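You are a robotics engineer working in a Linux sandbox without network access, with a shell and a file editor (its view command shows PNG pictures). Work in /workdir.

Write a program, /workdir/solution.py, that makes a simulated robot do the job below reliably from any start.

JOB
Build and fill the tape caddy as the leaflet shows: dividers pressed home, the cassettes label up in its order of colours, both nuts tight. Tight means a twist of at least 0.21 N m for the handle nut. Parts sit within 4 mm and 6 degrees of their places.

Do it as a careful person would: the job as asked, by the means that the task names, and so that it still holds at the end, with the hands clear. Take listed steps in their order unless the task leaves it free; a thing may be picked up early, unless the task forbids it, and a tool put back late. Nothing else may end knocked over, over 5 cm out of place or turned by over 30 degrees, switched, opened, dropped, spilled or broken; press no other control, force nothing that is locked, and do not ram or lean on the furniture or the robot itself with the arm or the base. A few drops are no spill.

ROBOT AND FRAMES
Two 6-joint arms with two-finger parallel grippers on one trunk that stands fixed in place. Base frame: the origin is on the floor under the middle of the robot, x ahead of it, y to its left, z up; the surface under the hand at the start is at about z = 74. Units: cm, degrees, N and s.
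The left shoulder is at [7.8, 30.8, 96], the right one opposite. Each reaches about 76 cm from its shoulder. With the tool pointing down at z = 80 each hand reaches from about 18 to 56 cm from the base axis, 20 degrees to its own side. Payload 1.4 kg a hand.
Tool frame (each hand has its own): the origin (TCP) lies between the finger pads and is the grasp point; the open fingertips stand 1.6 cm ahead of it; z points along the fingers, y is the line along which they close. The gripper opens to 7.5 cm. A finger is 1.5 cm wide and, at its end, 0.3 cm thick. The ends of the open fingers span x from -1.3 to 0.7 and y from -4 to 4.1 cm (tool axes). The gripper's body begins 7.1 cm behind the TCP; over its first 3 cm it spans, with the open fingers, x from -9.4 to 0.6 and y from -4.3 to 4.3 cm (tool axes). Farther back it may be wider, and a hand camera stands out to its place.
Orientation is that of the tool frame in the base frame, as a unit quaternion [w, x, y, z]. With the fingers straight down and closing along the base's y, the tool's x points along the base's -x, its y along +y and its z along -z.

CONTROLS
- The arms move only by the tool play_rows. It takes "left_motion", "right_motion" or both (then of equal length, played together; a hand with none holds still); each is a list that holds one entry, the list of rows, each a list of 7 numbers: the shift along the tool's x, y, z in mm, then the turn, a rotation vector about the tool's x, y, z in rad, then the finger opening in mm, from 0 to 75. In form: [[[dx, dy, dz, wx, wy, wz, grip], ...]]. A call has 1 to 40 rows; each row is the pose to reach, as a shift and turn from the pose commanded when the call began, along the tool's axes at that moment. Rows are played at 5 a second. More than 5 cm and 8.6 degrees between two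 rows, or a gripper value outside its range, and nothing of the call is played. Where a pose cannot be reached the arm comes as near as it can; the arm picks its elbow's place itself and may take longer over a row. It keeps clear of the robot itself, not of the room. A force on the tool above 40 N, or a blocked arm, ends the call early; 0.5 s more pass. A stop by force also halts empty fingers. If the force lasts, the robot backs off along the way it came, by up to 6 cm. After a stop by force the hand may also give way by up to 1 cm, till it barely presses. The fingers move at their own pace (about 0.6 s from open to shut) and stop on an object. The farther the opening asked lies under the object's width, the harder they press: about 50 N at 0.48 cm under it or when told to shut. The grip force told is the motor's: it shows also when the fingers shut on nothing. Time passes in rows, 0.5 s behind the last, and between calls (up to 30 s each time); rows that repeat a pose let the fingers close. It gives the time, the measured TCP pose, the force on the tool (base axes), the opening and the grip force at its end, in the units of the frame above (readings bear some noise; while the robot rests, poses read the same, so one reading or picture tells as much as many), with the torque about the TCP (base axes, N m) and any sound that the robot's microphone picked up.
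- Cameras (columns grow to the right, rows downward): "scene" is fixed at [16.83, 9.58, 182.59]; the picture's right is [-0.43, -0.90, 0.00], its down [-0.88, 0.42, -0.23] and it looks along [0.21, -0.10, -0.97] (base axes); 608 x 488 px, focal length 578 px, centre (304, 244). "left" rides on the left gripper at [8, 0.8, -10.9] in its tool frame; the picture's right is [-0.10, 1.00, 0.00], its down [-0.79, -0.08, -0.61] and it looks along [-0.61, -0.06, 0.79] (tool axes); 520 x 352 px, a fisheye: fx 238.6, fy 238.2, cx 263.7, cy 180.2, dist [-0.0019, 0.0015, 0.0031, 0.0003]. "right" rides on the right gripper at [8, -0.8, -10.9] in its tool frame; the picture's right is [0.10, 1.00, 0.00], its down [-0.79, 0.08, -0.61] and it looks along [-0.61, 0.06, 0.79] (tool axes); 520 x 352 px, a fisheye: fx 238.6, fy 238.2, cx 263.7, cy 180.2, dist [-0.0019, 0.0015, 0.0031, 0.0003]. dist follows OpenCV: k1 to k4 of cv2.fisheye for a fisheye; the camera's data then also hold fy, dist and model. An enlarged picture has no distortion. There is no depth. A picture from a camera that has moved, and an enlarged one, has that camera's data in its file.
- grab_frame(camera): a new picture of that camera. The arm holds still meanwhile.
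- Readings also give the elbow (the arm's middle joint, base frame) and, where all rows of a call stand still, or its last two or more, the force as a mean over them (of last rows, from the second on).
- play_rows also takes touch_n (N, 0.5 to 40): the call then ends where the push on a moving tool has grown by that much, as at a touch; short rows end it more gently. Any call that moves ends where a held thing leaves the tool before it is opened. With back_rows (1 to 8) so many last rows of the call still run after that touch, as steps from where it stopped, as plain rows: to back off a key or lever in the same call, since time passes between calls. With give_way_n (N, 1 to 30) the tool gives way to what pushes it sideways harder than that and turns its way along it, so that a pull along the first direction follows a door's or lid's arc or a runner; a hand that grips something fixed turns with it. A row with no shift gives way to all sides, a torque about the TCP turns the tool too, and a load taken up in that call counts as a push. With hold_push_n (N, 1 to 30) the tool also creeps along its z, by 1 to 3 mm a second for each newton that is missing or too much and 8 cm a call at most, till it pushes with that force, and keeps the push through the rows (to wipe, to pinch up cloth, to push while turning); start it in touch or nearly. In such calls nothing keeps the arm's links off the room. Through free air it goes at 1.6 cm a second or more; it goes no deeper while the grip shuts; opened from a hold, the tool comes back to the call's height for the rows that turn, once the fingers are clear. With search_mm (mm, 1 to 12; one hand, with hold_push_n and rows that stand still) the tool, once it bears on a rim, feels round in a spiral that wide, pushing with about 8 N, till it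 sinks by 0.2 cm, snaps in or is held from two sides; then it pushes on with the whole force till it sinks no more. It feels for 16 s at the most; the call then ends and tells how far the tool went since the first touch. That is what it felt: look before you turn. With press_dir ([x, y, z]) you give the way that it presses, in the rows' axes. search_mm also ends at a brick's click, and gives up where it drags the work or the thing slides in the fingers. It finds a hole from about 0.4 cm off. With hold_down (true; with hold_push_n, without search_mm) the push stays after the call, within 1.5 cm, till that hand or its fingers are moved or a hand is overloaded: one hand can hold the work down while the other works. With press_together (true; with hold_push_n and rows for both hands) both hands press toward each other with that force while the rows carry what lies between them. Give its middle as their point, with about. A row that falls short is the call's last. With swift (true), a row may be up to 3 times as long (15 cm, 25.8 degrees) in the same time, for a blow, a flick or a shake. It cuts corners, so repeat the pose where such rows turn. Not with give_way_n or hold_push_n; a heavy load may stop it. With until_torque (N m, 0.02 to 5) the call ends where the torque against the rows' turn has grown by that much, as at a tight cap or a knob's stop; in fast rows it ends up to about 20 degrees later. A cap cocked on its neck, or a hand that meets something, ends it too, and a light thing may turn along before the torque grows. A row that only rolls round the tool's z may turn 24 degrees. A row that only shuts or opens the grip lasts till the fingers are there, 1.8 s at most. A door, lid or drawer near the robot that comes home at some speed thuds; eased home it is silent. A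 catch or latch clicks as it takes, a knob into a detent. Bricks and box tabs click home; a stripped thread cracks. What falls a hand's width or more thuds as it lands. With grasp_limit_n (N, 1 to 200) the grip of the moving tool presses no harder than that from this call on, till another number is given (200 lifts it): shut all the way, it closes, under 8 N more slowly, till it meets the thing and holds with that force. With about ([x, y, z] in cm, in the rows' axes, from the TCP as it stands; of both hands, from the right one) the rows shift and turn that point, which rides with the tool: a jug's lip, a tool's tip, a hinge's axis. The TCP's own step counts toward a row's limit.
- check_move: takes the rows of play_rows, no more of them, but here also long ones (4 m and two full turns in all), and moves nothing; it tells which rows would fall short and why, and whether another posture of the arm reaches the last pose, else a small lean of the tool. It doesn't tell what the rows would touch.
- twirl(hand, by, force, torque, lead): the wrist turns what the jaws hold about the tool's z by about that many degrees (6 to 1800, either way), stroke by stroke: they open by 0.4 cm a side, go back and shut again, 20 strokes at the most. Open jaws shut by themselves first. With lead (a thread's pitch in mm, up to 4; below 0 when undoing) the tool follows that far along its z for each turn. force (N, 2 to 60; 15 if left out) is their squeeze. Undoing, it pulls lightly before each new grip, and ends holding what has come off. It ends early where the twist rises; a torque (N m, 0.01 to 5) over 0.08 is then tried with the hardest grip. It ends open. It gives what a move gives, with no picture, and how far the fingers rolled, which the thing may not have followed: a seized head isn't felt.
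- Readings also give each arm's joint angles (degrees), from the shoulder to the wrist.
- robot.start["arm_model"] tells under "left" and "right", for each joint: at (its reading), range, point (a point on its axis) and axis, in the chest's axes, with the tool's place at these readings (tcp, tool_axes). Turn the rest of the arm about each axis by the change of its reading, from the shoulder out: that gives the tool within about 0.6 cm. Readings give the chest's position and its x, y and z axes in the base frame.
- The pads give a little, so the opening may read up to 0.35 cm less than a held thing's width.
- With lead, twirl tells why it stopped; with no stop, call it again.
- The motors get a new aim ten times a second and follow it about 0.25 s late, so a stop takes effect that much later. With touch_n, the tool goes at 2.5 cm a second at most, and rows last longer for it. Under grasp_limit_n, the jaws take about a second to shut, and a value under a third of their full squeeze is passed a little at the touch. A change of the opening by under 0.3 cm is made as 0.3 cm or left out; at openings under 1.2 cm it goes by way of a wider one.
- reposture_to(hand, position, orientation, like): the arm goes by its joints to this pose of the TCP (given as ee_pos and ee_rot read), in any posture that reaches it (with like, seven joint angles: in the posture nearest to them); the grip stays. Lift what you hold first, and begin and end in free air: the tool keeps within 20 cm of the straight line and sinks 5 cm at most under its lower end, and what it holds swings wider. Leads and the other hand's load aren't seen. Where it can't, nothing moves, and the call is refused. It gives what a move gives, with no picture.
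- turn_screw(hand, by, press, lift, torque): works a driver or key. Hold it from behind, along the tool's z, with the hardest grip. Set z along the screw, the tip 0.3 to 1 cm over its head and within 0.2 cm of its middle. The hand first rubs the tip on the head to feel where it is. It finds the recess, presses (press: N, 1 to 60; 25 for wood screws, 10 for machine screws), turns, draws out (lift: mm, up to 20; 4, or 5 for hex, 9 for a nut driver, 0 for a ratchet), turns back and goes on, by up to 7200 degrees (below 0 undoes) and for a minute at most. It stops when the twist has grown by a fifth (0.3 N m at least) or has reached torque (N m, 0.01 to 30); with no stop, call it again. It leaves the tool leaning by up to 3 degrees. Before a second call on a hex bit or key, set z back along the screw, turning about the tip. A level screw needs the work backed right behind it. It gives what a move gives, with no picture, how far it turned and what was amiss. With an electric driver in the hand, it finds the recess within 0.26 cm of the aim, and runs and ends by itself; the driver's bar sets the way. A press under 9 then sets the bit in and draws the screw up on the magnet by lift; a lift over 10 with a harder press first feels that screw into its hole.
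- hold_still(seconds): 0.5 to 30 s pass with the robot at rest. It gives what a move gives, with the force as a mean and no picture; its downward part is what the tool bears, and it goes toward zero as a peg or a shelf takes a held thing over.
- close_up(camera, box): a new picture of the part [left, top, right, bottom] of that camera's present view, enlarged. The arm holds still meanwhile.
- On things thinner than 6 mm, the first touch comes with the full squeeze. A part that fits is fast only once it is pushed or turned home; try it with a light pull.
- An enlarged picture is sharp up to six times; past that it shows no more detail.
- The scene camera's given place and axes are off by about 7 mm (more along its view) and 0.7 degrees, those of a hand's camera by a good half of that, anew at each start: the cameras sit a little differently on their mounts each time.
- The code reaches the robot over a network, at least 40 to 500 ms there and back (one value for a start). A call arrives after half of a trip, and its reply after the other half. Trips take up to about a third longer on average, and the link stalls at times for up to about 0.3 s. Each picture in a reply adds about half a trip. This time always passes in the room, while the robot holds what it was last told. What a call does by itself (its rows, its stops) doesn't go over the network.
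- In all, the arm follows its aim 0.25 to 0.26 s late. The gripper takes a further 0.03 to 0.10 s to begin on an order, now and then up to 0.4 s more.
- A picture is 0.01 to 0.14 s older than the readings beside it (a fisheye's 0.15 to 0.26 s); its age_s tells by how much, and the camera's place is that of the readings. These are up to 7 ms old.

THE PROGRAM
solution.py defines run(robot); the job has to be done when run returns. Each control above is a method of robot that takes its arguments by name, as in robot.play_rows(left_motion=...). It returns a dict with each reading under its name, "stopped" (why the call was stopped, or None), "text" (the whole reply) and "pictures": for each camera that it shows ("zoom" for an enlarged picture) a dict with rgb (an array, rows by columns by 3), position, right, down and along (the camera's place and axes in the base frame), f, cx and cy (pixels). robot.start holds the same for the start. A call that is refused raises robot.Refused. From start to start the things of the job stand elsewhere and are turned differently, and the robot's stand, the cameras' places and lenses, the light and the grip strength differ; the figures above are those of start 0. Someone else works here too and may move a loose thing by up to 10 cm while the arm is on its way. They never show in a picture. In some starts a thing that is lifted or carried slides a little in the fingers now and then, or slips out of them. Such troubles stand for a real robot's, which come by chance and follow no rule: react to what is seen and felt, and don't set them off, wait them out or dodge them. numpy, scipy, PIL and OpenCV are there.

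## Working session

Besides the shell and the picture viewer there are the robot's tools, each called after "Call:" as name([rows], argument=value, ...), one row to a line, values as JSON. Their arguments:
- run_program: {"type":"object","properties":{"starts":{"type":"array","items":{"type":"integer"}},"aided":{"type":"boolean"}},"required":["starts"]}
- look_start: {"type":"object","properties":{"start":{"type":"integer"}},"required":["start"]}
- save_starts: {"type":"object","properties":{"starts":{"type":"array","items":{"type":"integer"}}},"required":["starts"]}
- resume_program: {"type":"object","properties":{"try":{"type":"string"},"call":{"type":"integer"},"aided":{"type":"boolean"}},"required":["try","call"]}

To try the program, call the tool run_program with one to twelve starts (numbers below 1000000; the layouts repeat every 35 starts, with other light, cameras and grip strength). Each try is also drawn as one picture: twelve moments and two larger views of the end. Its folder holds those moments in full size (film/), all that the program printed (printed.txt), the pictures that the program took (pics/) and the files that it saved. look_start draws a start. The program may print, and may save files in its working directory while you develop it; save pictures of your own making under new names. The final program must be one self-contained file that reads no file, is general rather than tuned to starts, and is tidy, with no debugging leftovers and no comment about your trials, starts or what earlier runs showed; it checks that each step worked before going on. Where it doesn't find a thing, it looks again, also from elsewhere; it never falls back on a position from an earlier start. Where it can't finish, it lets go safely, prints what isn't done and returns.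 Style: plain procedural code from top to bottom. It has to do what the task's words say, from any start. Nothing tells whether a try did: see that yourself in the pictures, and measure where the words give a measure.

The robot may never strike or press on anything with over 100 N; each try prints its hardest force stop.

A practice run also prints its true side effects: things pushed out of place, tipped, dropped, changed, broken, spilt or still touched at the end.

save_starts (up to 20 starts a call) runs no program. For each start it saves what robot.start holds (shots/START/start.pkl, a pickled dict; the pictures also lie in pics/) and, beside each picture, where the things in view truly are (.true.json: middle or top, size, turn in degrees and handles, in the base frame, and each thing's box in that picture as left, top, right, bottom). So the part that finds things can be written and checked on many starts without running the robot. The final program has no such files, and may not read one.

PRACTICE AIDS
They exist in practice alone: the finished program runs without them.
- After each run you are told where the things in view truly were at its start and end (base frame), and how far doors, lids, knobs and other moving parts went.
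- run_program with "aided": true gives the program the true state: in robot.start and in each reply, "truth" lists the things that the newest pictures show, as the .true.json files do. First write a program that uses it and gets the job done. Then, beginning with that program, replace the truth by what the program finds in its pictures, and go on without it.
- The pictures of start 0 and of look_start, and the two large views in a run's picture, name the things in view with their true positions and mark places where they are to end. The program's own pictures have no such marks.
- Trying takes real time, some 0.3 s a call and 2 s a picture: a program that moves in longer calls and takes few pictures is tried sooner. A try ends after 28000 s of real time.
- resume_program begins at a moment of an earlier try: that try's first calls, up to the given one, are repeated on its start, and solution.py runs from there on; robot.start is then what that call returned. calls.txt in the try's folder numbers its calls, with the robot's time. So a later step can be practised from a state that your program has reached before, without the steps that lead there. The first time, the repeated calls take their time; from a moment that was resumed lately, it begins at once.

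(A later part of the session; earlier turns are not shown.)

```bash
cd /workdir && cat src/job.py src/drag.py
```

```text
# ---------------------------------------------------------------- the job

PATIENCE = 7200.0


def refresh():
    """Check that all loose things still are where they were, and find those that aren't."""
    if not any(ARM[hand]["held"] for hand in HANDS):
        check_table()
    for name in sorted(ROOM["moved"], key=lambda name: (name not in FIXTURES, name)):
        if name in FIXTURES:
            relocate(name)
        else:
            search([name])
    ROOM["moved"].clear()


def caddy_space(height):
    """The box that the caddy fills once it is built up to this height, with a margin."""
    return where("base") @ shift([MIDDLE, 0, height / 2]), np.array([ROD + 2.0, 6.4, height / 2 + 0.8])


def set_aside(name, in_front=0.0):
    """Move a part, held or not, to a free place on the table, leaving so much room in front of the base.
    Tells whether that worked."""
    middle, half = caddy_space(ROD_TOP)
    spaces = [(middle, half), (shift(-in_front * AHEAD) @ middle, half)]
    for attempt in range(4):
        if name not in THING:
            return False
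        if attempt == 2 and holding(name):
            rise(PARENT[name], 5)
        poses = table_poses(THING[name]["kind"], obstacles([name]) + spaces, 4 + 3 * attempt)
        steady = min([toll for _, toll, _, _ in poses], default=0) + 0.07 * (1 + attempt)
        goals = [T for T, toll, _, _ in poses if toll < steady]
        path = list(up(0.3 * attempt * holding(name)) @ PICK_PATH)
        steps = plan_transfer(name, goals, path, spots=0, whim=0.25 * attempt) if goals else []
        log("ASIDE PLAN", name, [(s[0], float(s[3]), s[4][:3, 3].round(1).tolist()) for s in steps])
        if steps and (holding(name) or pick(name, *steps[0][:4])) and put(name, steps[0][4]):
            return True
        refresh()
    return False


def clear_way(name, x):
    """Set aside a loose part that keeps the hands from this part or from its seat, or else draw the part closer.
    Tells whether anything was moved."""
    ends = np.array([where(name)[:3, 3], apply(where("base"), [x, 0, PLATE])])
    near = sorted((n for n in loose_parts() if n != name), key=lambda n: box_gap(ends, *blocks_of(n)[0]).min())
    for group in [[n] for n in near[:4]] + [near[:3], near]:
        if plan_fitting(name, x, without=group) and any(set_aside(n) for n in group):
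            return True
    return name in THING and not can_pick(name, obstacles([name])) and hook(name)


def draw_base(limit=np.inf):
    """Draw the base closer, a few cm at a time and keeping it square, while the hands hardly reach its high seats
    or it stands farther ahead than the limit."""
    def cost(T):
        return strain(T) + 8 * max(T[0, 3] - limit, 0) + (T[0, 0] / 0.07) ** 2

    for _ in range(12):
        T, fixed = where("base"), obstacles(["base", *riders("base"), *loose_parts()])
        if not strain(T) and T[0, 3] < limit + 0.5:
            break
        pulls = [(x, across, along) for x in RODS for across in (0, 2.5, 4.5) for along in (0, 3, -3)]
        gain, pull = max([(cost(T) - cost(base_motion(*pull) @ T), pull) for pull in pulls
                          if stays_clear("base", base_motion(*pull), fixed)], default=(0, None))
        if gain < 1:
            break
        ahead = [name for name in loose_parts() if not stays_clear("base", base_motion(*pull), blocks_of(name))]
        if not (any(set_aside(name, 8) for name in ahead) if ahead else drag_base(*pull)) and not ROOM["moved"]:
            break
        refresh()


def make_room(names, height):
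    """Move those of the parts away that the caddy would shut in once it is built up to this height."""
    for name in names:
        for attempt in range(7):
            if name not in loose_parts() or can_pick(name, obstacles([name]) + [caddy_space(height)]):
                break
            log("SHUT IN", name)
            if can_pick(name, obstacles([name])) and set_aside(name):
                break
            if not hook(name) and not ROOM["moved"] and attempt:
                x, y, _ = where(name)[:3, 3] - where("base")[:3, 3]
                if not (0 < x < 17 and abs(y) < 20) or PARENT.get("handle") == "base":
                    break
                draw_base(where("base")[0, 3] - 4)
            refresh()


def install(name, x, insist):
    """Bring a part to its seat at x along the base, with as many regrasps as it takes, and if it is a nut,
    tighten it. Tells whether that is done."""
    setbacks = misfits = 0
    while setbacks < 10 and ROOM["clock"] < PATIENCE:
        refresh()
        if name not in THING and not search([name]):
            return False
        if PARENT[name] != "base":
            if THING[name]["kind"] in MARKED and not orient(name):
                setbacks += 1 if ROOM["moved"] else 4
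                continue
            steps = plan_fitting(name, x, whim=0.25 * setbacks)
            log("PLAN", name, 0.0, [(s[0], float(s[3]), s[4][:3, 3].round(1).tolist()) for s in steps])
            if not steps:
                if not (set_aside(name) if holding(name) else insist and clear_way(name, x)):
                    return False
                setbacks += 1
                continue
            seat = inv(where("base")) @ steps[-1][4]
            if not holding(name) and not pick(name, *steps[0][:4]):
                log("SETBACK pick")
                setbacks += 1
                continue
            if len(steps) > 1:
                setbacks += 0.3 if put(name, steps[0][4]) else 1
                continue
            if not fit(name, seat):
                log("SETBACK fit")
                setbacks, misfits = setbacks + 1, misfits + (not ROOM["moved"])
                if misfits == 2 and holding(name) and set_aside(name):
                    THING[name].pop("oriented", None)
                misfits %= 2
                continue
        if name not in NUTS or tighten(name, 0.1 * setbacks):
            return True
        setbacks += 1
    return False


def do_step(names, seats):
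    """Fit like parts to their seats, each to one that is near it. Gives the names of those left over."""
    tries, seats = {name: [] for name in names}, list(seats)

    def trouble(name, x):
        miss = np.sum((relative("base", name)[0][:2, 3] - [x, 0]) ** 2) if name in THING else 1e4
        return 1e6 * miss if name in riders("base") else miss + 1e4 * tries[name].count(x)

    while tries:
        names = list(tries)
        cost = np.array([[trouble(name, x) for x in seats] for name in names])
        failures, _, name, x = min((len(tries[names[i]]), cost[i, k], names[i], seats[k])
                                   for i, k in zip(*linear_sum_assignment(cost)))
        if failures == 4:
            break
        if install(name, x, failures > 0):
            del tries[name]
            seats.remove(x)
            log("DONE", name)
        else:
            log("FAILED", name)
            tries[name].append(x)
            if holding(name) and not set_aside(name) and holding(name):
                lay_down(PARENT[name])
            elif name in LAST_SEEN and name in loose_parts():
                forget(name)  # After a fall it may lie otherwise than it seemed to.
        checkpoint()
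    return list(tries)


def steps_for(order):
    """The leaflet's steps: the parts, their seats along the base and the height that the caddy then has."""
    return [(DIVIDERS, SEATS_AT["divider"], PLATE + 3.8), (UPRIGHTS, RODS, PLATE + 10.5),
            *[([colour], [x], PLATE + 10.5) for colour, x in zip(order, SEATS_AT["cassette"])],
            (["handle"], [MIDDLE], PLATE + 12.1), (NUTS, RODS, ROD_TOP), (["bottle"], [RECESS], ROD_TOP)]


def clear_hands():
    """Put down whatever is still in a hand and take both arms out of the way."""
    for hand in HANDS:
        with suppress(LINK["robot"].Refused, LookupError):
            if holding(ARM[hand]["held"]):
                set_aside(ARM[hand]["held"])
        with suppress(LINK["robot"].Refused):
            lay_down(hand)
    for hand in HANDS * 2:
        with suppress(LINK["robot"].Refused):
            park(hand)


def run(robot):
    LINK["robot"] = robot
    start_filter(robot.start)
    undone = DIVIDERS + UPRIGHTS + list(COLOURS) + ["handle"] + NUTS + ["bottle"]
    try:
        order = survey()
        for names, seats, height in steps_for(order) if order else []:
            if "handle" in undone:
                draw_base()
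            make_room([name for name in undone if name not in names], height)
            left = do_step(names, seats)
            undone = [name for name in undone if name in left or name not in names]
            if left:
                break
    except (robot.Refused, LookupError) as trouble:
        print("Stopped early:", trouble)
    clear_hands()
    print("Not done: " + ", ".join(undone) if undone else "The caddy is built and filled.")


# ---------------------------------------------------------------- drawing closer what is out of reach

def stays_clear(name, motion, boxes):
    """Whether a thing keeps off the boxes when it is drawn over the table."""
    points = apply(where(name), part_balls(kind_of(name))[:, :3])
    before, after = (min(box_gap(P, *block).min() for block in boxes) for P in (points, apply(motion, points)))
    return after > min(1.5, before - 0.1)


def best_pull(name, T, cost, opening, motion):
    """The hand and the one of the tool poses that draw a thing best, or None."""
    best, onward = (np.inf, None), [motion, up(3.0) @ motion]
    for hand in HANDS:
        total = cost + reach_cost(hand, T, PICK_PATH + onward)
        for path, without in ((PICK_PATH, []), (onward, [name, *riders(name)])):
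            ok = np.isfinite(total)
            total[ok] += crowd_cost(hand, T[ok], np.full(ok.sum(), opening), path, obstacles(without))
        if total.min() < best[0]:
            best = (total.min(), (hand, T[total.argmin()]))
    return best[1]


def strain(base):
    """By how many degrees the joints lack room to set the handle and the nuts on a base at this pose."""
    lack = []
    for kind, x in (("handle", MIDDLE), ("nut", RODS[0]), ("nut", RODS[1])):
        (G, width, _), seat = grasps(kind), base @ shift([x, 0, SEAT[kind]])
        goals = seat @ spin(np.arange(0, 360, 20 if kind in ROUND else 360) * DEG)
        T = np.array(fitting_path(kind, seat))[:, None, None] @ goals[:, None] @ G[(width > 2) & (G[:, 2, 2] < -0.7)]
        lack.append(12 - max(solve(hand, T)[1].min(0).max() for hand in HANDS))
    return np.maximum(lack, 0).sum()


def base_motion(x, across, along):
    """How the base moves when its rod at x is drawn so far toward the robot and so far along the base."""
    T, pivot = where("base"), -(SIZE["base"][0] ** 2 + SIZE["base"][1] ** 2) / 12 / x
    return shift(along * T[:3, 0]) @ about(apply(T, [pivot, 0, 0]), -np.sign(T[0, 1]) * across / (x - pivot))


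def drag_base(x, across, along):
    """Grip the base by its rod at x, or by the upright on that, and draw it. Tells whether it did."""
    post, (G, width, cost), opening = where("base") @ shift([x, 0, SEAT["upright"]]), grasps("upright"), 4.2
    bare = all(np.linalg.norm((where(name) - post)[:3, 3]) > 1 for name in riders("base"))
    on_rod = (width < 3) & (np.abs(G[:, 1, 3] + G[:, 1, 2]) < 0.1)
    motions = [base_motion(x, share * across, share * along) for share in np.linspace(0.07, 1, 14)]
    plan = best_pull("base", post @ G[on_rod], (cost + 0.1 * G[:, 2, 3])[on_rod], opening, motions[-1])
    log("DRAG", x, across, along, plan)
    if not plan or not grip("base", plan[0], inv(where("base")) @ plan[1], 0.75 if bare else 2.0, opening):
        return False
    hand, poses = plan[0], np.array(motions) @ where(plan[0])
    follow(hand, poses)
    relax(hand)
    VALUE["base"] = shift((apply(where(hand), UP) - apply(poses[-1], UP)) * [1, 1, 0]) @ motions[-1] @ VALUE["base"]
    set_grip(hand, opening)
    rise(hand, hover_height(hand, where(hand), 3.0))
    relocate("base")
    return True


def plan_hook(name, pull, out):
    """The hand and the tool pose with which the shut fingertips draw a flat part so far, or None."""
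    T, half = where(name), np.array(SIZE[kind_of(name)]) / 2
    choices = np.meshgrid(np.unique(np.array([-1, 1]) * max(half.max() - 2, 0)), np.arange(1.2, 7.5, 0.2),
                          np.arange(10, 66, 5) * DEG, np.arange(0, 360, 22.5) * DEG)
    along, behind, lean, roll = np.reshape(choices, (4, -1))
    R = Rotation.from_rotvec(np.outer(lean, np.cross(out, UP))).as_matrix() @ (spin(roll) @ FLIP)[:, :3, :3]
    tips = T[:3, 3] + 0.8 * out + np.outer(along, T[:3, half.argmax()]) - np.outer(behind, unit(pull))
    cost = 0.25 * behind + 0.3 * lean - 0.3 * np.abs(R[:, :, 1] @ unit(pull))
    return best_pull(name, pose(R, tips * [1, 1, 0] + (TABLE + 0.6) * UP) @ up(-1.6), cost, 0.0, shift(pull))


def hook(name):
    """Set the shut fingertips down behind a flat part's end and draw that a few cm closer. Tells whether it did."""
    T, pulls = where(name), []
    out = unit((T[:3, 3] - ARM[nearer_hand(T[:3, 3])]["foot"]) * [1, 1, 0])
    way = unit(0.9 * (name == "handle") * T[:3, 0] * (T[:3, 0] @ out) - out)
    for angle in (0, 30, -30, 55, -55, 75, -75) if not PARENT[name] and T[2, 3] < TABLE + 2 else ():
        heading = apply(spin(angle * DEG), way)
        pulls += [(length + 0.6) * heading for length in (4.5, 3.5, 2.5, 1.5)
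                  if stays_clear(name, shift(length * heading), obstacles([name]))][:1]
    for pull in sorted(pulls, key=lambda pull: -pull @ way):
        plan = plan_hook(name, pull, out)
        log("HOOK", name, pull, plan and (plan[0], plan[1][:3].round(2).tolist()))
        if plan is None:
            continue
        if not close_in(name, plan[0], inv(T) @ plan[1], 0.0):
            break
        follow(plan[0], [shift(share * pull) @ where(plan[0]) for share in (*np.linspace(0.07, 1, 14), 1, 0.9)])
        rise(plan[0], 3.5)
        forget(name)
        return True
    return False
```

```bash
cd /workdir && cat src/find.py src/track.py
```

```text
# ---------------------------------------------------------------- finding things

# Colours against the table's own: log(red / green), log(blue / green) and log(green), each with its spread.
TONE = dict(table=((0, 0, -0.15), (0.09, 0.075, 0.75)), pale=((0.45, -0.28, 0.18), (0.09, 0.13, 0.36)),
            brown=((0.53, -0.16, -0.5), (0.14, 0.13, 0.42)), shade=((0.47, -0.28, -0.75), (0.2, 0.2, 0.85)),
            brass=((0.55, -1.05, -0.1), (0.25, 0.55, 0.8)), white=((0.28, 0.0, 0.3), (0.09, 0.1, 0.55)),
            cap=((-0.1, 0.5, -0.5), (0.25, 0.22, 0.8)), green=((-0.27, -0.5, 0.0), (0.22, 0.22, 0.7)),
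            red=((1.25, -0.1, -0.7), (0.4, 0.2, 0.8)), blue=((-0.1, 0.5, -0.25), (0.22, 0.2, 0.7)),
            yellow=((0.37, -1.0, 0.35), (0.12, 0.5, 0.6)), purple=((0.58, 0.58, -0.5), (0.22, 0.25, 0.7)),
            orange=((0.77, -0.68, 0.0), (0.18, 0.3, 0.6)), black=((0.28, 0.0, -0.8), (0.13, 0.13, 0.5)))
TONE.update(dict.fromkeys(("tray", "sticker", "steel"), ((0.28, 0.0, -0.2), (0.14, 0.14, 1.3))),
            gleam=((0.35, -0.12, 0.6), (0.12, 0.25, 0.35)), bleached=((0.29, -0.19, 0.32), (0.11, 0.1, 0.22)),
            plate=((0.54, -0.18, -0.6), (0.3, 0.33, 1.0)), flank=((0.47, -0.28, -0.95), (0.3, 0.28, 0.75)))
# The colours of a thing's top and those of its sides.
LOOKS = dict(base=("brown", "shade"), divider=("pale bleached", "shade"), handle=("pale bleached", "shade"),
             upright=("brown", "shade"), nut=("brass gleam", "brass"), bottle=("cap", "white"),
             leaflet=("white", "white"), rack=(" ".join(COLOURS[:6]), "tray"))
LEVEL, ASKEW = 0.03, 6.0


def pixel_grid(pic, step):
    h, w = pic["rgb"].shape[:2]
    return np.stack(np.meshgrid(np.arange(0.0, w, step), np.arange(0.0, h, step)), -1)


def on_plane(pic, uv, z):
    """Where the rays of pixels meet the level plane at height z; far away for those that never do."""
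    C = where(pic["camera"] + " camera")
    d = rays(pic, uv) @ C[:3, :3].T
    return C[:3, 3] + d * ((z - C[2, 3]) / np.minimum(d[..., 2], -1e-3))[..., None]


def tones(pic):
    """The picture's colours against the table's, which takes out the camera's brightness and colour cast."""
    if "tones" not in pic:
        rgb, P = smooth(pic, 0.8)[::4, ::4], on_plane(pic, pixel_grid(pic, 4), TABLE)
        r, g, b = np.moveaxis(rgb, -1, 0)
        table = (np.abs(P[..., 0] - 52) < 30) & (np.abs(P[..., 1]) < 55) & (g > 1.15 * r) & (b > r) & (g > 50)
        if table.mean() > 0.12 or pic["camera"] + " tint" not in ROOM:
            ROOM[pic["camera"] + " tint"] = np.median(rgb[table], 0) if table.any() else np.array(PAINT["table"])
        L = np.log((smooth(pic, 0.8) + 6) / (ROOM[pic["camera"] + " tint"] + 6)).astype(np.float32)
        pic["tones"] = np.stack([L[..., 0] - L[..., 1], L[..., 2] - L[..., 1], L[..., 1]], -1)
    return pic["tones"]


def likeness(tone, paint):
    """From 1 for the paint's own colour down to 0."""
    centre, spread = np.array(TONE[paint], np.float32)
    miss = np.sum(((tone - centre) / spread) ** 2, -1)
    if paint == "plate":  # In any light, brown wood that faces up is rosier than all other wood.
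        miss += (np.minimum(tone[..., 0] + tone[..., 1] - 0.37, 0) / 0.075) ** 2
    return 1 / (1 + miss ** 3 / 3)


def map_table(pic):
    """Widen the known outline of the table by what a picture shows of it. Tells whether it shows any."""
    bare = (likeness(tones(pic), "table") > 0.6) & (tones(pic)[..., 2] > -0.5)
    bare = cv2.morphologyEx(bare.astype(np.uint8), cv2.MORPH_OPEN, np.ones((7, 7)))[::3, ::3] > 0
    P = on_plane(pic, pixel_grid(pic, 3)[bare], TABLE)[:, :2]
    P = P[(np.abs(P[:, 0] - 62) < 48) & (np.abs(P[:, 1]) < 80)]
    if len(P) > 100:
        outer = ConvexHull(np.vstack([P, ROOM["outline"]]))
        ROOM["outline"], ROOM["sides"] = outer.points[outer.vertices], outer.equations
    return len(P) > 100


def table_margin(P):
    """How far points lie inside the table's outline, in front of or beside the leaflet and within reach."""
    margin = -(P[..., :2] @ ROOM["sides"][:, :2].T + ROOM["sides"][:, 2]).max(-1)
    if "leaflet" in THING:
        T = where("leaflet")
        back, aside = np.moveaxis((P[..., :2] - T[:2, 3]) @ unit(T[:2, :2].T).T, -1, 0)
        away = np.min([np.linalg.norm((P - ARM[hand]["foot"])[..., :2], axis=-1) for hand in HANDS], 0)
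        margin = np.min([margin, np.maximum(-7.5 - back, np.abs(aside) - 22), 80 - away], 0)
    return margin


def evidence(pic, kind, colour):
    """Three maps. For a thing's top and for its sides: up to 1 where a pixel has their colour and nothing known
    explains it, down to -1 where it shows something else that is known. The third has the distance to that.
    With the colour None, any colour will do."""
    tone, grid = tones(pic), pixel_grid(pic, 4)
    solids = [(T, s) for T, s in surroundings(pic) if s["paint"] != "pale" or s["kind"] == "box"]
    depth, index, normal = cast(0 * UP, rays(pic, grid).reshape(-1, 3), solids)
    paints = np.array([s["paint"] if s["paint"] in TONE else "" for _, s in solids] + ["table"])[index]
    paints[np.isin(paints, ("pale", "brown")) & (normal @ pic["up"] < 0.3)] = "flank"
    paints, depth = paints.reshape(grid.shape[:2]), depth.reshape(grid.shape[:2])
    beyond = (paints == "table") & (table_margin(on_plane(pic, grid, TABLE + 1)) < -3)
    off = ~in_view(pic, grid, -2) | beyond & (kind != "leaflet")

    def enlarge(cells, grow):
        cells = cv2.dilate(cells.astype(np.float32), np.ones((grow, grow)))
        return cv2.resize(cells, tone.shape[1::-1], interpolation=cv2.INTER_NEAREST)

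    def like(names):
        return np.max([likeness(tone + np.float32([0, 0, dimmed]), paint) for paint in names.split()
                       for dimmed in (0, 0.6)[:1 + (paint in COLOURS)]], 0)

    known, plate = like("table"), like("plate") * enlarge(paints == "brown", 4)
    for paint in set(paints.flat) - {"", "table", "brown"}:
        known = np.maximum(known, like(paint + " shade" * (paint == "pale")) * enlarge(paints == paint, 4))
    known = np.maximum(known, plate)
    top, side = map(like, LOOKS.get(kind, (colour or "sticker", "sticker")))
    motley = dict(rack=0.8, cassette=0.45).get(kind, 0) * (1 - like("pale bleached brown")) if colour else 0.7
    top = np.maximum(top, motley * (1 - known))
    blank = enlarge(off | (paints == ""), 2) > 0
    maps = [np.where(blank, 0, own - known - 0.2 * (1 - own) * (1 - known))
            for own in (top, np.maximum(side * (1 - plate), 0.85 * top))] + [enlarge(np.minimum(depth, 999), 2)]
    return np.pad(np.stack(maps, -1), ((1, 1), (1, 1), (0, 0))).astype(np.float32)


@lru_cache(None)
def skin(kind):
    """Points on a thing's surface, each with its normal times the area it stands for."""
    solids = dict(bottle=part_shape("bottle")[::2], rack=part_shape("rack")[:1] + [
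        box(RACK_SLOTS[3], [21.5, 10.9, 6.9], "mixed")]).get(kind, part_shape(kind, "mixed")[:1])
    points, normals = [], []
    for s in solids:
        half = s["half"]
        cell = np.sqrt(half @ np.roll(half, 1) * 8 / 150)
        for i in range(3):
            counts = np.where(np.arange(3) == i, 1, np.clip(np.round(2 * half / cell), 2, 26)).astype(int)
            P = np.stack(np.meshgrid(*[(np.arange(n) + 0.5) / n * 2 - 1 for n in counts]), -1).reshape(-1, 3)
            for sign in (-1, 1):
                P[:, i] = sign
                Q, N = P.copy(), np.tile(sign * np.eye(3)[i] * 4 * half.prod() / half[i] / len(P), (len(P), 1))
                if s["kind"] == "cone":
                    Q[:, :2] = unit(P[:, :2]) * np.abs(P[:, :2]).max(1, keepdims=True)
                    N = 0.8 * (N if i == 2 else Q * [1, 1, 0] * np.linalg.norm(N[0]))
                points.append(apply(s["T"], Q * half))
                normals.append(N)
    return np.vstack(points), np.vstack(normals)


def stances(kind):
    """The ways a thing may be found resting on the table, one for each that looks different."""
    if kind == "base":
        return [shift(TABLE * UP)]
    if kind == "leaflet":
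        return [pose(rot([0, 30 * DEG, 0]), (TABLE + 13.15) * UP)]
    turns = dict(divider=[(0, 90, 0), (0, 0, 0), (90, 0, 0)], upright=[(0, 0, 0), (0, 90, 0), (90, 0, 0)],
                 cassette=[(0, 90, 0), (0, 0, 0), (90, 0, 0)], handle=[(0, 0, 0), (90, 0, 0)],
                 bottle=[(0, 0, 0), (90, 0, 0)], nut=[(0, 0, 0), (90, 0, 0)]).get(kind, [(0, 0, 0)])
    turns = [rot(np.radians(turn)) for turn in turns]
    return [pose(R, UP * (TABLE + np.abs(R[2]) @ SIZE[kind] / 2)) for R in turns]


def explained(pic, maps, kind, T):
    """For poses of a thing: the area of the picture that it would explain there, and all that it covers."""
    (points, normals), C = skin(kind), where(pic["camera"] + " camera")
    _, y, z = np.abs(points).T
    top = dict(bottle=points[:, 2] > 2.3, cassette=(y > 4.5) | (z > 2.6) & ((z < 3.4) | (y > 3.2))).get(
        kind, T[:, 2, :3] @ unit(normals).T > 0.45)
    nearness, T = (C[2, 3] - TABLE) / np.maximum(C[2, 3] - T[:, 2:3, 3], 5), inv(C) @ T
    turn = np.swapaxes(T[:, :3, :3], 1, 2)
    P = points @ turn + T[:, None, :3, 3]
    dist, values = np.linalg.norm(P, axis=-1), pick_pixels(maps, project(pic, P) + 1)
    nearness = 60 / dist if kind == "leaflet" else nearness
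    area = np.maximum(-np.sum(P * (normals @ turn), -1), 0) / dist * nearness ** 2
    return np.sum(area * (dist < values[..., 2] + 0.5) * np.where(top, values[..., 0], values[..., 1]), 1), area.sum(1)


def relief(near):
    """A function that lets poses of a part come down on the known things round a point."""
    steps = np.arange(-30, 30, 0.3)
    sky = np.stack([*np.meshgrid(near[0] + steps, near[1] + steps), np.full((200, 200), TABLE + 20)], -1).reshape(-1, 3)
    solids = [pair for name, thing in THING.items() if name != "leaflet" and PARENT[name] not in HANDS
              for pair in spread_out(thing["shape"], where(name))]
    heights = np.maximum(20 - cast(sky, np.tile(-UP, (len(sky), 1)), solids)[0], 0).reshape(200, 200)
    heights = cv2.erode(heights.astype(np.float32), np.ones((3, 3)))

    def come_down(kind, T):
        P = place_balls(T, part_balls(kind))[..., :3]
        return up((TABLE + pick_pixels(heights, (P[..., :2] - near[:2] + 30) / 0.3) - P[..., 2]).max(1)) @ T

    return come_down


def climb(pic, maps, kind, T, come_down=None):
    """Improve a guess by trial, on its level or else lying anyhow, on dowels or in a slot too.
    Gives the area explained, its share and the pose."""
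    size = np.abs(skin(kind)[0]).max()
    for width in np.geomspace(1, 0.1, 20 if come_down else 10):
        d = width * RANDOM.standard_normal((70, 6)) * np.repeat([0.25 * size ** 0.8, 0.5 / size ** 0.4], 3)
        d[:, 2:5] *= bool(come_down)
        d[0] = 0
        tries = pose(Rotation.from_rotvec(d[:, 3:]).as_matrix() @ T[:3, :3], T[:3, 3] + d[:, :3])
        if come_down:
            resting = come_down(kind, tries)[:, 2, 3]
            tries[:, 2, 3] = np.clip(tries[:, 2, 3], resting - 1.5 * (kind == "cassette"), resting + 1.1)
        gain, area = explained(pic, maps, kind, tries)
        T = tries[np.argmax(gain)]
    return gain.max(), gain.max() / area[np.argmax(gain)], T


def over_base(T):
    return "base" in THING and (np.abs((inv(where("base")) @ T)[:2, 3]) < np.array(SIZE["base"][:2]) / 2).all()


def vacant(point):
    """Whether a point lies over the table and is no known part's middle."""
    parts = [where(name)[:3, 3] for name in THING if name not in FIXTURES]
    return table_margin(point) > -0.5 and all(np.linalg.norm(middle - point) > 1.2 for middle in parts)


def seat_poses(kind):
    """The poses of a part that has fallen into a seat or a slot, or is caught on its dowels or with one end on
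    its rim."""
    proud = dict(divider=(0.3, 1.1), upright=(0, 1.1)).get(kind, [0])
    poses = [where("base") @ shift([x, 0, SEAT[kind] + z]) for x in SEATS_AT[kind] for z in proud]
    for side in (-1, 0, 1) * (kind == "cassette"):
        caught = pose(rot([10.5 * side * DEG, 0, 0]), np.array([0, 1.1 * side, 1.05 * abs(side)]))
        poses += [where("rack") @ shift(slot) @ caught for slot in RACK_SLOTS]
    return np.array(poses)


def guesses(pic, kind, colour, near=None, reach=np.inf, count=4, fallen=False):
    """The poses at which a thing of this kind best explains what is unexplained in a picture, best first, each with
    the degrees by which it may lean. A fallen thing may also lie on the base, anyhow on others or in a seat."""
    maps, found = evidence(pic, kind, colour), []
    seeds = np.argwhere(cv2.blur(maps[1:-1, 1:-1, 0], (3, 3)) > 0.55)[:, ::-1].astype(float)
    size = np.abs(skin(kind)[0]).max()
    for floor, stance in [(z, T) for z in (0, PLATE)[:1 + fallen] for T in stances(kind)] + [(None, None)] * fallen:
        if stance is None:
            top = TABLE + RANDOM.uniform(1, 10, len(seeds))
        else:
            top = stance[2, 3] if kind == "leaflet" else floor + apply(stance, skin(kind)[0])[:, 2].max()
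        P = on_plane(pic, seeds, top)
        P = P[(table_margin(P) > -2) & (np.linalg.norm(P[:, :2] - (0 if near is None else near[:2]), axis=1) < reach)]
        if floor:
            P = P[(np.abs(apply(inv(where("base")), P)[:, :2]) < np.array(SIZE["base"][:2]) / 2).all(1)]
        if len(P) < 4:
            continue
        P = P[np.unique(np.round(P[:, :2] / min(size / 4, 2.0)), axis=0, return_index=True)[1]]
        P = P[RANDOM.integers(len(P), size=6000 if stance is None else min(60 * len(P), 2400))] * [1, 1, 0]
        T, come_down = shift(P) @ spin(RANDOM.uniform(-1, 1, len(P)) * (0.8 if kind == "leaflet" else np.pi)), None
        if stance is None:
            leans = Rotation.from_rotvec(RANDOM.normal(0, 0.3, (len(P), 3)) * RANDOM.random((len(P), 1))).as_matrix()
            come_down = relief(near)
            T = come_down(kind, T @ pose(leans, 0 * UP) @ pose(np.array(stances(kind))[RANDOM.integers(
                len(stances(kind)), size=len(P)), :3, :3], 0 * UP))
        else:
            T = up(floor) @ T @ stance
        score = explained(pic, maps, kind, T)[0]
        for k in range(count + 4 * (stance is None)):
            if score.max() > 0:
                best, apart = T[np.argmax(score)], (0.15 if stance is None and k < 4 else 0.8) * size
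                score[np.linalg.norm(T[:, :2, 3] - best[:2, 3], axis=1) < apart] = 0
                gain, share, best = climb(pic, maps, kind, best, come_down)
                if stance is None:
                    found.append((0.88 * gain, share, best, ASKEW))
                elif over_base(best) == bool(floor):
                    found.append((gain, share, best, ASKEW / 3 if floor else LEVEL))
    if fallen:
        seats = seat_poses(kind)
        for T, gain, area in zip(seats, *explained(pic, maps, kind, seats)):
            found.append((1.5 * gain, 4 * gain / area, T, ASKEW / 3 if pic["camera"] in HANDS else ASKEW))
    found = [guess for guess in found if guess[1] > (0.15 if fallen else 0.3) and vacant(guess[2][:3, 3])]
    found.sort(key=lambda guess: -guess[0])
    log("guesses", kind, [(round(float(g), 1), round(float(q), 2), T[:3, 3].round(1).tolist(), lean) for g, q, T, lean in found[:4]])
    return [guess[2:] for guess in found]


def suppose(pic, name, T, lean):
    """Enter a thing at a pose that was guessed from a picture."""
    add_thing(name, T, level_cov(T, 8.0, 25, 1.0 if name == "leaflet" else lean))
    camera, size = pic["camera"] + " camera", THING[name]["shape"][0]["reach"]
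    sight = unit(relative(name, camera)[0][:3, 3])
    noise = variances(0.15 + 0.05 * size, 2 + 12 / size + lean)
    noise[:3, :3] += 9.0 * np.outer(sight, sight)
    tie(name, camera, noise)


def find_in(pic, name, by_shape=False):
    """Look for a thing in a picture and check each guess in an enlarged one. Tells whether it was found."""
    kind, colour, fallen, tried = kind_of(name), None if by_shape else name, name in LAST_SEEN, []
    least = dict(base=0.6, rack=0.6, leaflet=0.52, bottle=0.58).get(kind, 0.62 if fallen else 0.7)
    found = guesses(pic, kind, colour, LAST_SEEN[name], 24, fallen=True) if fallen else []
    for T, lean in found + guesses(pic, kind, colour):
        if len(tried) == 4 or any(np.linalg.norm(T[:2, 3] - p) < 2.5 for p in tried):
            continue
        tried.append(T[:2, 3])
        suppose(pic, name, T, lean)
        corners, size = corners_of(name), THING.pop(name)["shape"][0]["reach"]
        close = snapshot(pic["camera"], corners, 25 if fallen else 10)
        options = guesses(close, kind, colour, T[:3, 3], size + 2, 1, fallen)[:5 if fallen else 2]
        options += [(G @ (FLIP if kind == "nut" else spin(np.pi)), lean) for G, lean in options
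                    if kind == "base" or kind == "nut" and fallen]
        options += [(G @ shift([x, 0, 0]), lean) for G, lean in options if kind == "rack" for x in (-1.5, 1.5, -3, 3)]
        marks = []
        for G, lean in options:
            suppose(close, name, G, lean)
            fit = fit_thing(close, name)
            rank = 0 if kind in FIXTURES else len(marks)
            marks.append(fit["share"] * min(fit["count"] / 25, 1) - 0.01 * lean - 0.02 * rank)
        log("marks", name, np.array(marks))
        if marks and max(marks) > least:
            suppose(close, name, *options[np.argmax(marks)])
            believe(fit_thing(close, name))
            read_ends(close, name)
            THING[name]["in sight"] = pic["camera"] == "scene"
            return True
        THING.pop(name, None)
    return False


# ---------------------------------------------------------------- matching a model's edges to a picture

# The brown wood looks darker where it meets other things, which shade it.
EDGE_PAINT = dict(PAINT, brown=(108, 73, 55))


def expected_colour(solids, index, normal, directions, upward):
    """Log colours of what rays meet; rays that meet no solid and point down meet the table."""
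    paints = np.array([EDGE_PAINT.get(s["paint"], (np.nan,) * 3) for _, s in solids] + [PAINT["table"]], float)[index]
    paints[(index < 0) & (directions @ upward > -0.2)] = np.nan
    shade = np.where(index < 0, 1.0, np.clip(normal @ upward, -0.3, 1))[:, None]
    return np.log(paints * (np.array([0.52, 0.58, 0.6]) * (1 - shade) + shade) + 8)


def edge_samples(pic, T, shape, others, step=14.0):
    """The visible edge points of a body at T in the camera's frame, with the colour step to expect at each."""
    own = spread_out(shape, T)
    P, tangent, edge = [np.zeros((0, 3))], [np.zeros((0, 3))], [np.zeros(0, int)]
    for Ts, s in own:
        if s["edges"]:
            for p, t in outline(s, inv(Ts)[:3, 3], step * np.linalg.norm(Ts[:3, 3]) / pic["f"]):
                P.append(apply(Ts, p))
                tangent.append(t @ Ts[:3, :3].T)
                edge.append(np.full(len(p), len(edge)))
    P, tangent, edge = np.vstack(P), np.vstack(tangent), np.concatenate(edge)
    uv = project(pic, P)
    along = unit(project(pic, P + 0.01 * tangent) - uv)
    keep = (P[:, 2] > 2) & in_view(pic, uv, 3)
    P, uv, along, edge = P[keep], uv[keep], along[keep], edge[keep]
    across = along[:, ::-1] * [1, -1]
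    solids, n, dist = own + others, len(P), np.linalg.norm(P, axis=1)
    side = across * (1.2 + 0.04 * pic["f"] / dist)[:, None]
    directions = rays(pic, np.vstack([uv + side, uv - side, uv]))
    depth, index, normal = cast(np.zeros(3), directions, solids)
    robot = np.array([s["paint"] == "robot" for _, s in solids] + [False])[index] & (depth < np.tile(dist, 3) + 1.5)
    colour = expected_colour(solids, index, normal, directions, pic["up"])
    mine = (index >= 0) & (index < len(own))
    a, b = slice(0, n), slice(n, 2 * n)
    keep = (depth[2 * n:] > dist - 0.3 - 2 * dist / pic["f"]) & (mine[a] | mine[b]) & ~robot[a] & ~robot[b]
    change = colour[a] - colour[b]
    change += 1.5 * (change - change.mean(1, keepdims=True))
    size = np.linalg.norm(change, axis=1)
    keep &= ~((size < 0.05) & (np.sum(normal[a] * normal[b], 1) > 0.9))
    known = size > 0.25
    change = np.where(known[:, None], change / (size[:, None] + 1e-9), 0.0)
    return dict(X=apply(inv(T), P[keep]), across=across[keep], change=change[keep], known=known[keep],
                edge=edge[keep], dist=dist[keep])


def pixel_rates(pic, T, X):
    """Pixels of body points and how they move with the body's six degrees of freedom."""
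    uv = project(pic, apply(T, X))
    return uv, np.stack([(project(pic, apply(moved(T, d), X)) - uv) / 1e-4 for d in np.eye(6) * 1e-4], -1)


def step_strength(step, m):
    """How strongly relative colour steps (samples, places, rgb) look like the expected ones."""
    step = 2.5 * step - 0.5 * (step[..., :1] + step[..., 1:2] + step[..., 2:])
    signed = np.einsum("nkc,nc->nk", step, m["change"].astype(np.float32))
    return np.where(m["known"][:, None], signed, 0.7 * np.sqrt(np.einsum("nkc,nkc->nk", step, step)))


def coarse_match(pic, T, cov, sample):
    """Search the poses that cov allows for the one whose edges fit best, from blurred to sharp."""
    root, rng = np.linalg.cholesky(cov + 1e-12 * np.eye(6)), np.random.default_rng(0)
    T0, centre, width = T, np.zeros(6), 1.15 * np.eye(6)
    for _ in range(9):
        T = moved(T0, root @ centre)
        m = sample(T, 22.0)
        if len(m["X"]) < 4:
            return T
        some = rng.permutation(len(m["X"]))[:130]
        m = {k: v[some] for k, v in m.items()}
        uv, J = pixel_rates(pic, T, m["X"])
        draws = rng.standard_normal((600, 6)) @ width.T
        draws[0] = 0
        slide = (J @ root).astype(np.float32) @ draws.T.astype(np.float32)
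        scatter = np.median(np.linalg.norm(slide[:, :, :60], axis=1))
        if scatter < 2.2:
            return T
        sigma = 2.0 ** np.clip(np.round(np.log2(scatter / 4)), 0, 3)
        at, side = uv[:, None] + slide.transpose(0, 2, 1), 1.3 * sigma * m["across"][:, None]
        a, b = pick_pixels(smooth(pic, sigma), at + side), pick_pixels(smooth(pic, sigma), at - side)
        score = 60 * np.tanh(step_strength(2 * (a - b) / (a + b + 16), m) / 0.45).mean(0)
        best = draws[np.argsort(0.5 * np.sum((centre + draws) ** 2, 1) - score)[:14]]
        lead = 0.6 * best[0] + 0.4 * best[:4].mean(0)
        centre = centre + lead
        width = np.linalg.cholesky(0.55 * (best - lead).T @ (best - lead) / len(best) + 0.15 * width @ width.T)
    return moved(T0, root @ centre)


def edge_offsets(pic, T, m, reach):
    """How far across each edge sample the picture's edge lies, and how much it is to be trusted."""
    uv, J = pixel_rates(pic, T, m["X"])
    t = np.arange(-reach - 1.5, reach + 1.6, 0.5)
    along = m["across"][:, ::-1] * [-1, 1]
    at = uv[:, None] + t[:, None] * m["across"][:, None]
    profile = sum(pick_pixels(smooth(pic, 0.8), at + k * along[:, None]) for k in (-1.5, 0, 1.5)) / 3
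    strength = step_strength((profile[:, 4:] - profile[:, :-4]) / (profile.mean(1, keepdims=True) + 12), m)
    t, left, mid, right = t[3:-3], strength[:, :-2], strength[:, 1:-1], strength[:, 2:]
    peak = (mid >= left) & (mid > right) & (mid > 0.035)
    k = np.argmax(np.where(peak, np.sqrt(np.abs(mid)) * np.exp(-0.5 * (t / (0.7 * reach)) ** 2), 0), 1)
    i = np.arange(len(uv))
    bend = left[i, k] - 2 * mid[i, k] + right[i, k] - 1e-9
    found = t[k] + 0.25 * np.clip((left[i, k] - right[i, k]) / bend, -1, 1)
    trust = np.where(peak[i, k], np.clip(mid[i, k] / 0.15, 0, 1), 0.0)
    return found, trust, np.einsum("nc,ncd->nd", m["across"], J)


def match(pic, T0, cov, sample):
    """Fit a body's pose in the camera's frame. Gives the pose, its covariance, the share of edges found and
    their number. sample(T, step) gives the body's edge points."""
    T = coarse_match(pic, T0, cov, sample)
    prior = np.linalg.inv(cov + 1e-12 * np.eye(6))
    for reach in (7.0, 4.5, 3.0):
        m = sample(T, 12.0)
        if len(m["X"]) < 4:
            return T0, cov, 0.0, 0
        found, trust, J = edge_offsets(pic, T, m, reach)
        noise = np.hypot(0.35, 0.015 * pic["f"] / m["dist"])
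        weight = trust / np.maximum(np.bincount(m["edge"])[m["edge"]] / 3, 1) / noise ** 2
        d = np.zeros(6)
        for scale in (0.5, 0.35, 0.25, 0.2, 0.2):
            w = weight / (1 + ((found - J @ d) / np.maximum(scale * reach, 1.3 * noise)) ** 2) ** 2
            info = prior + J.T @ (J * w[:, None])
            d = np.linalg.solve(info, J.T @ (w * found) - prior @ offset(T0, T))
        T = moved(T, d)
    return T, np.linalg.inv(info), np.mean((np.abs(found - J @ d) < 0.6 + 1.8 * noise) & (trust > 0.3)), len(found)
```

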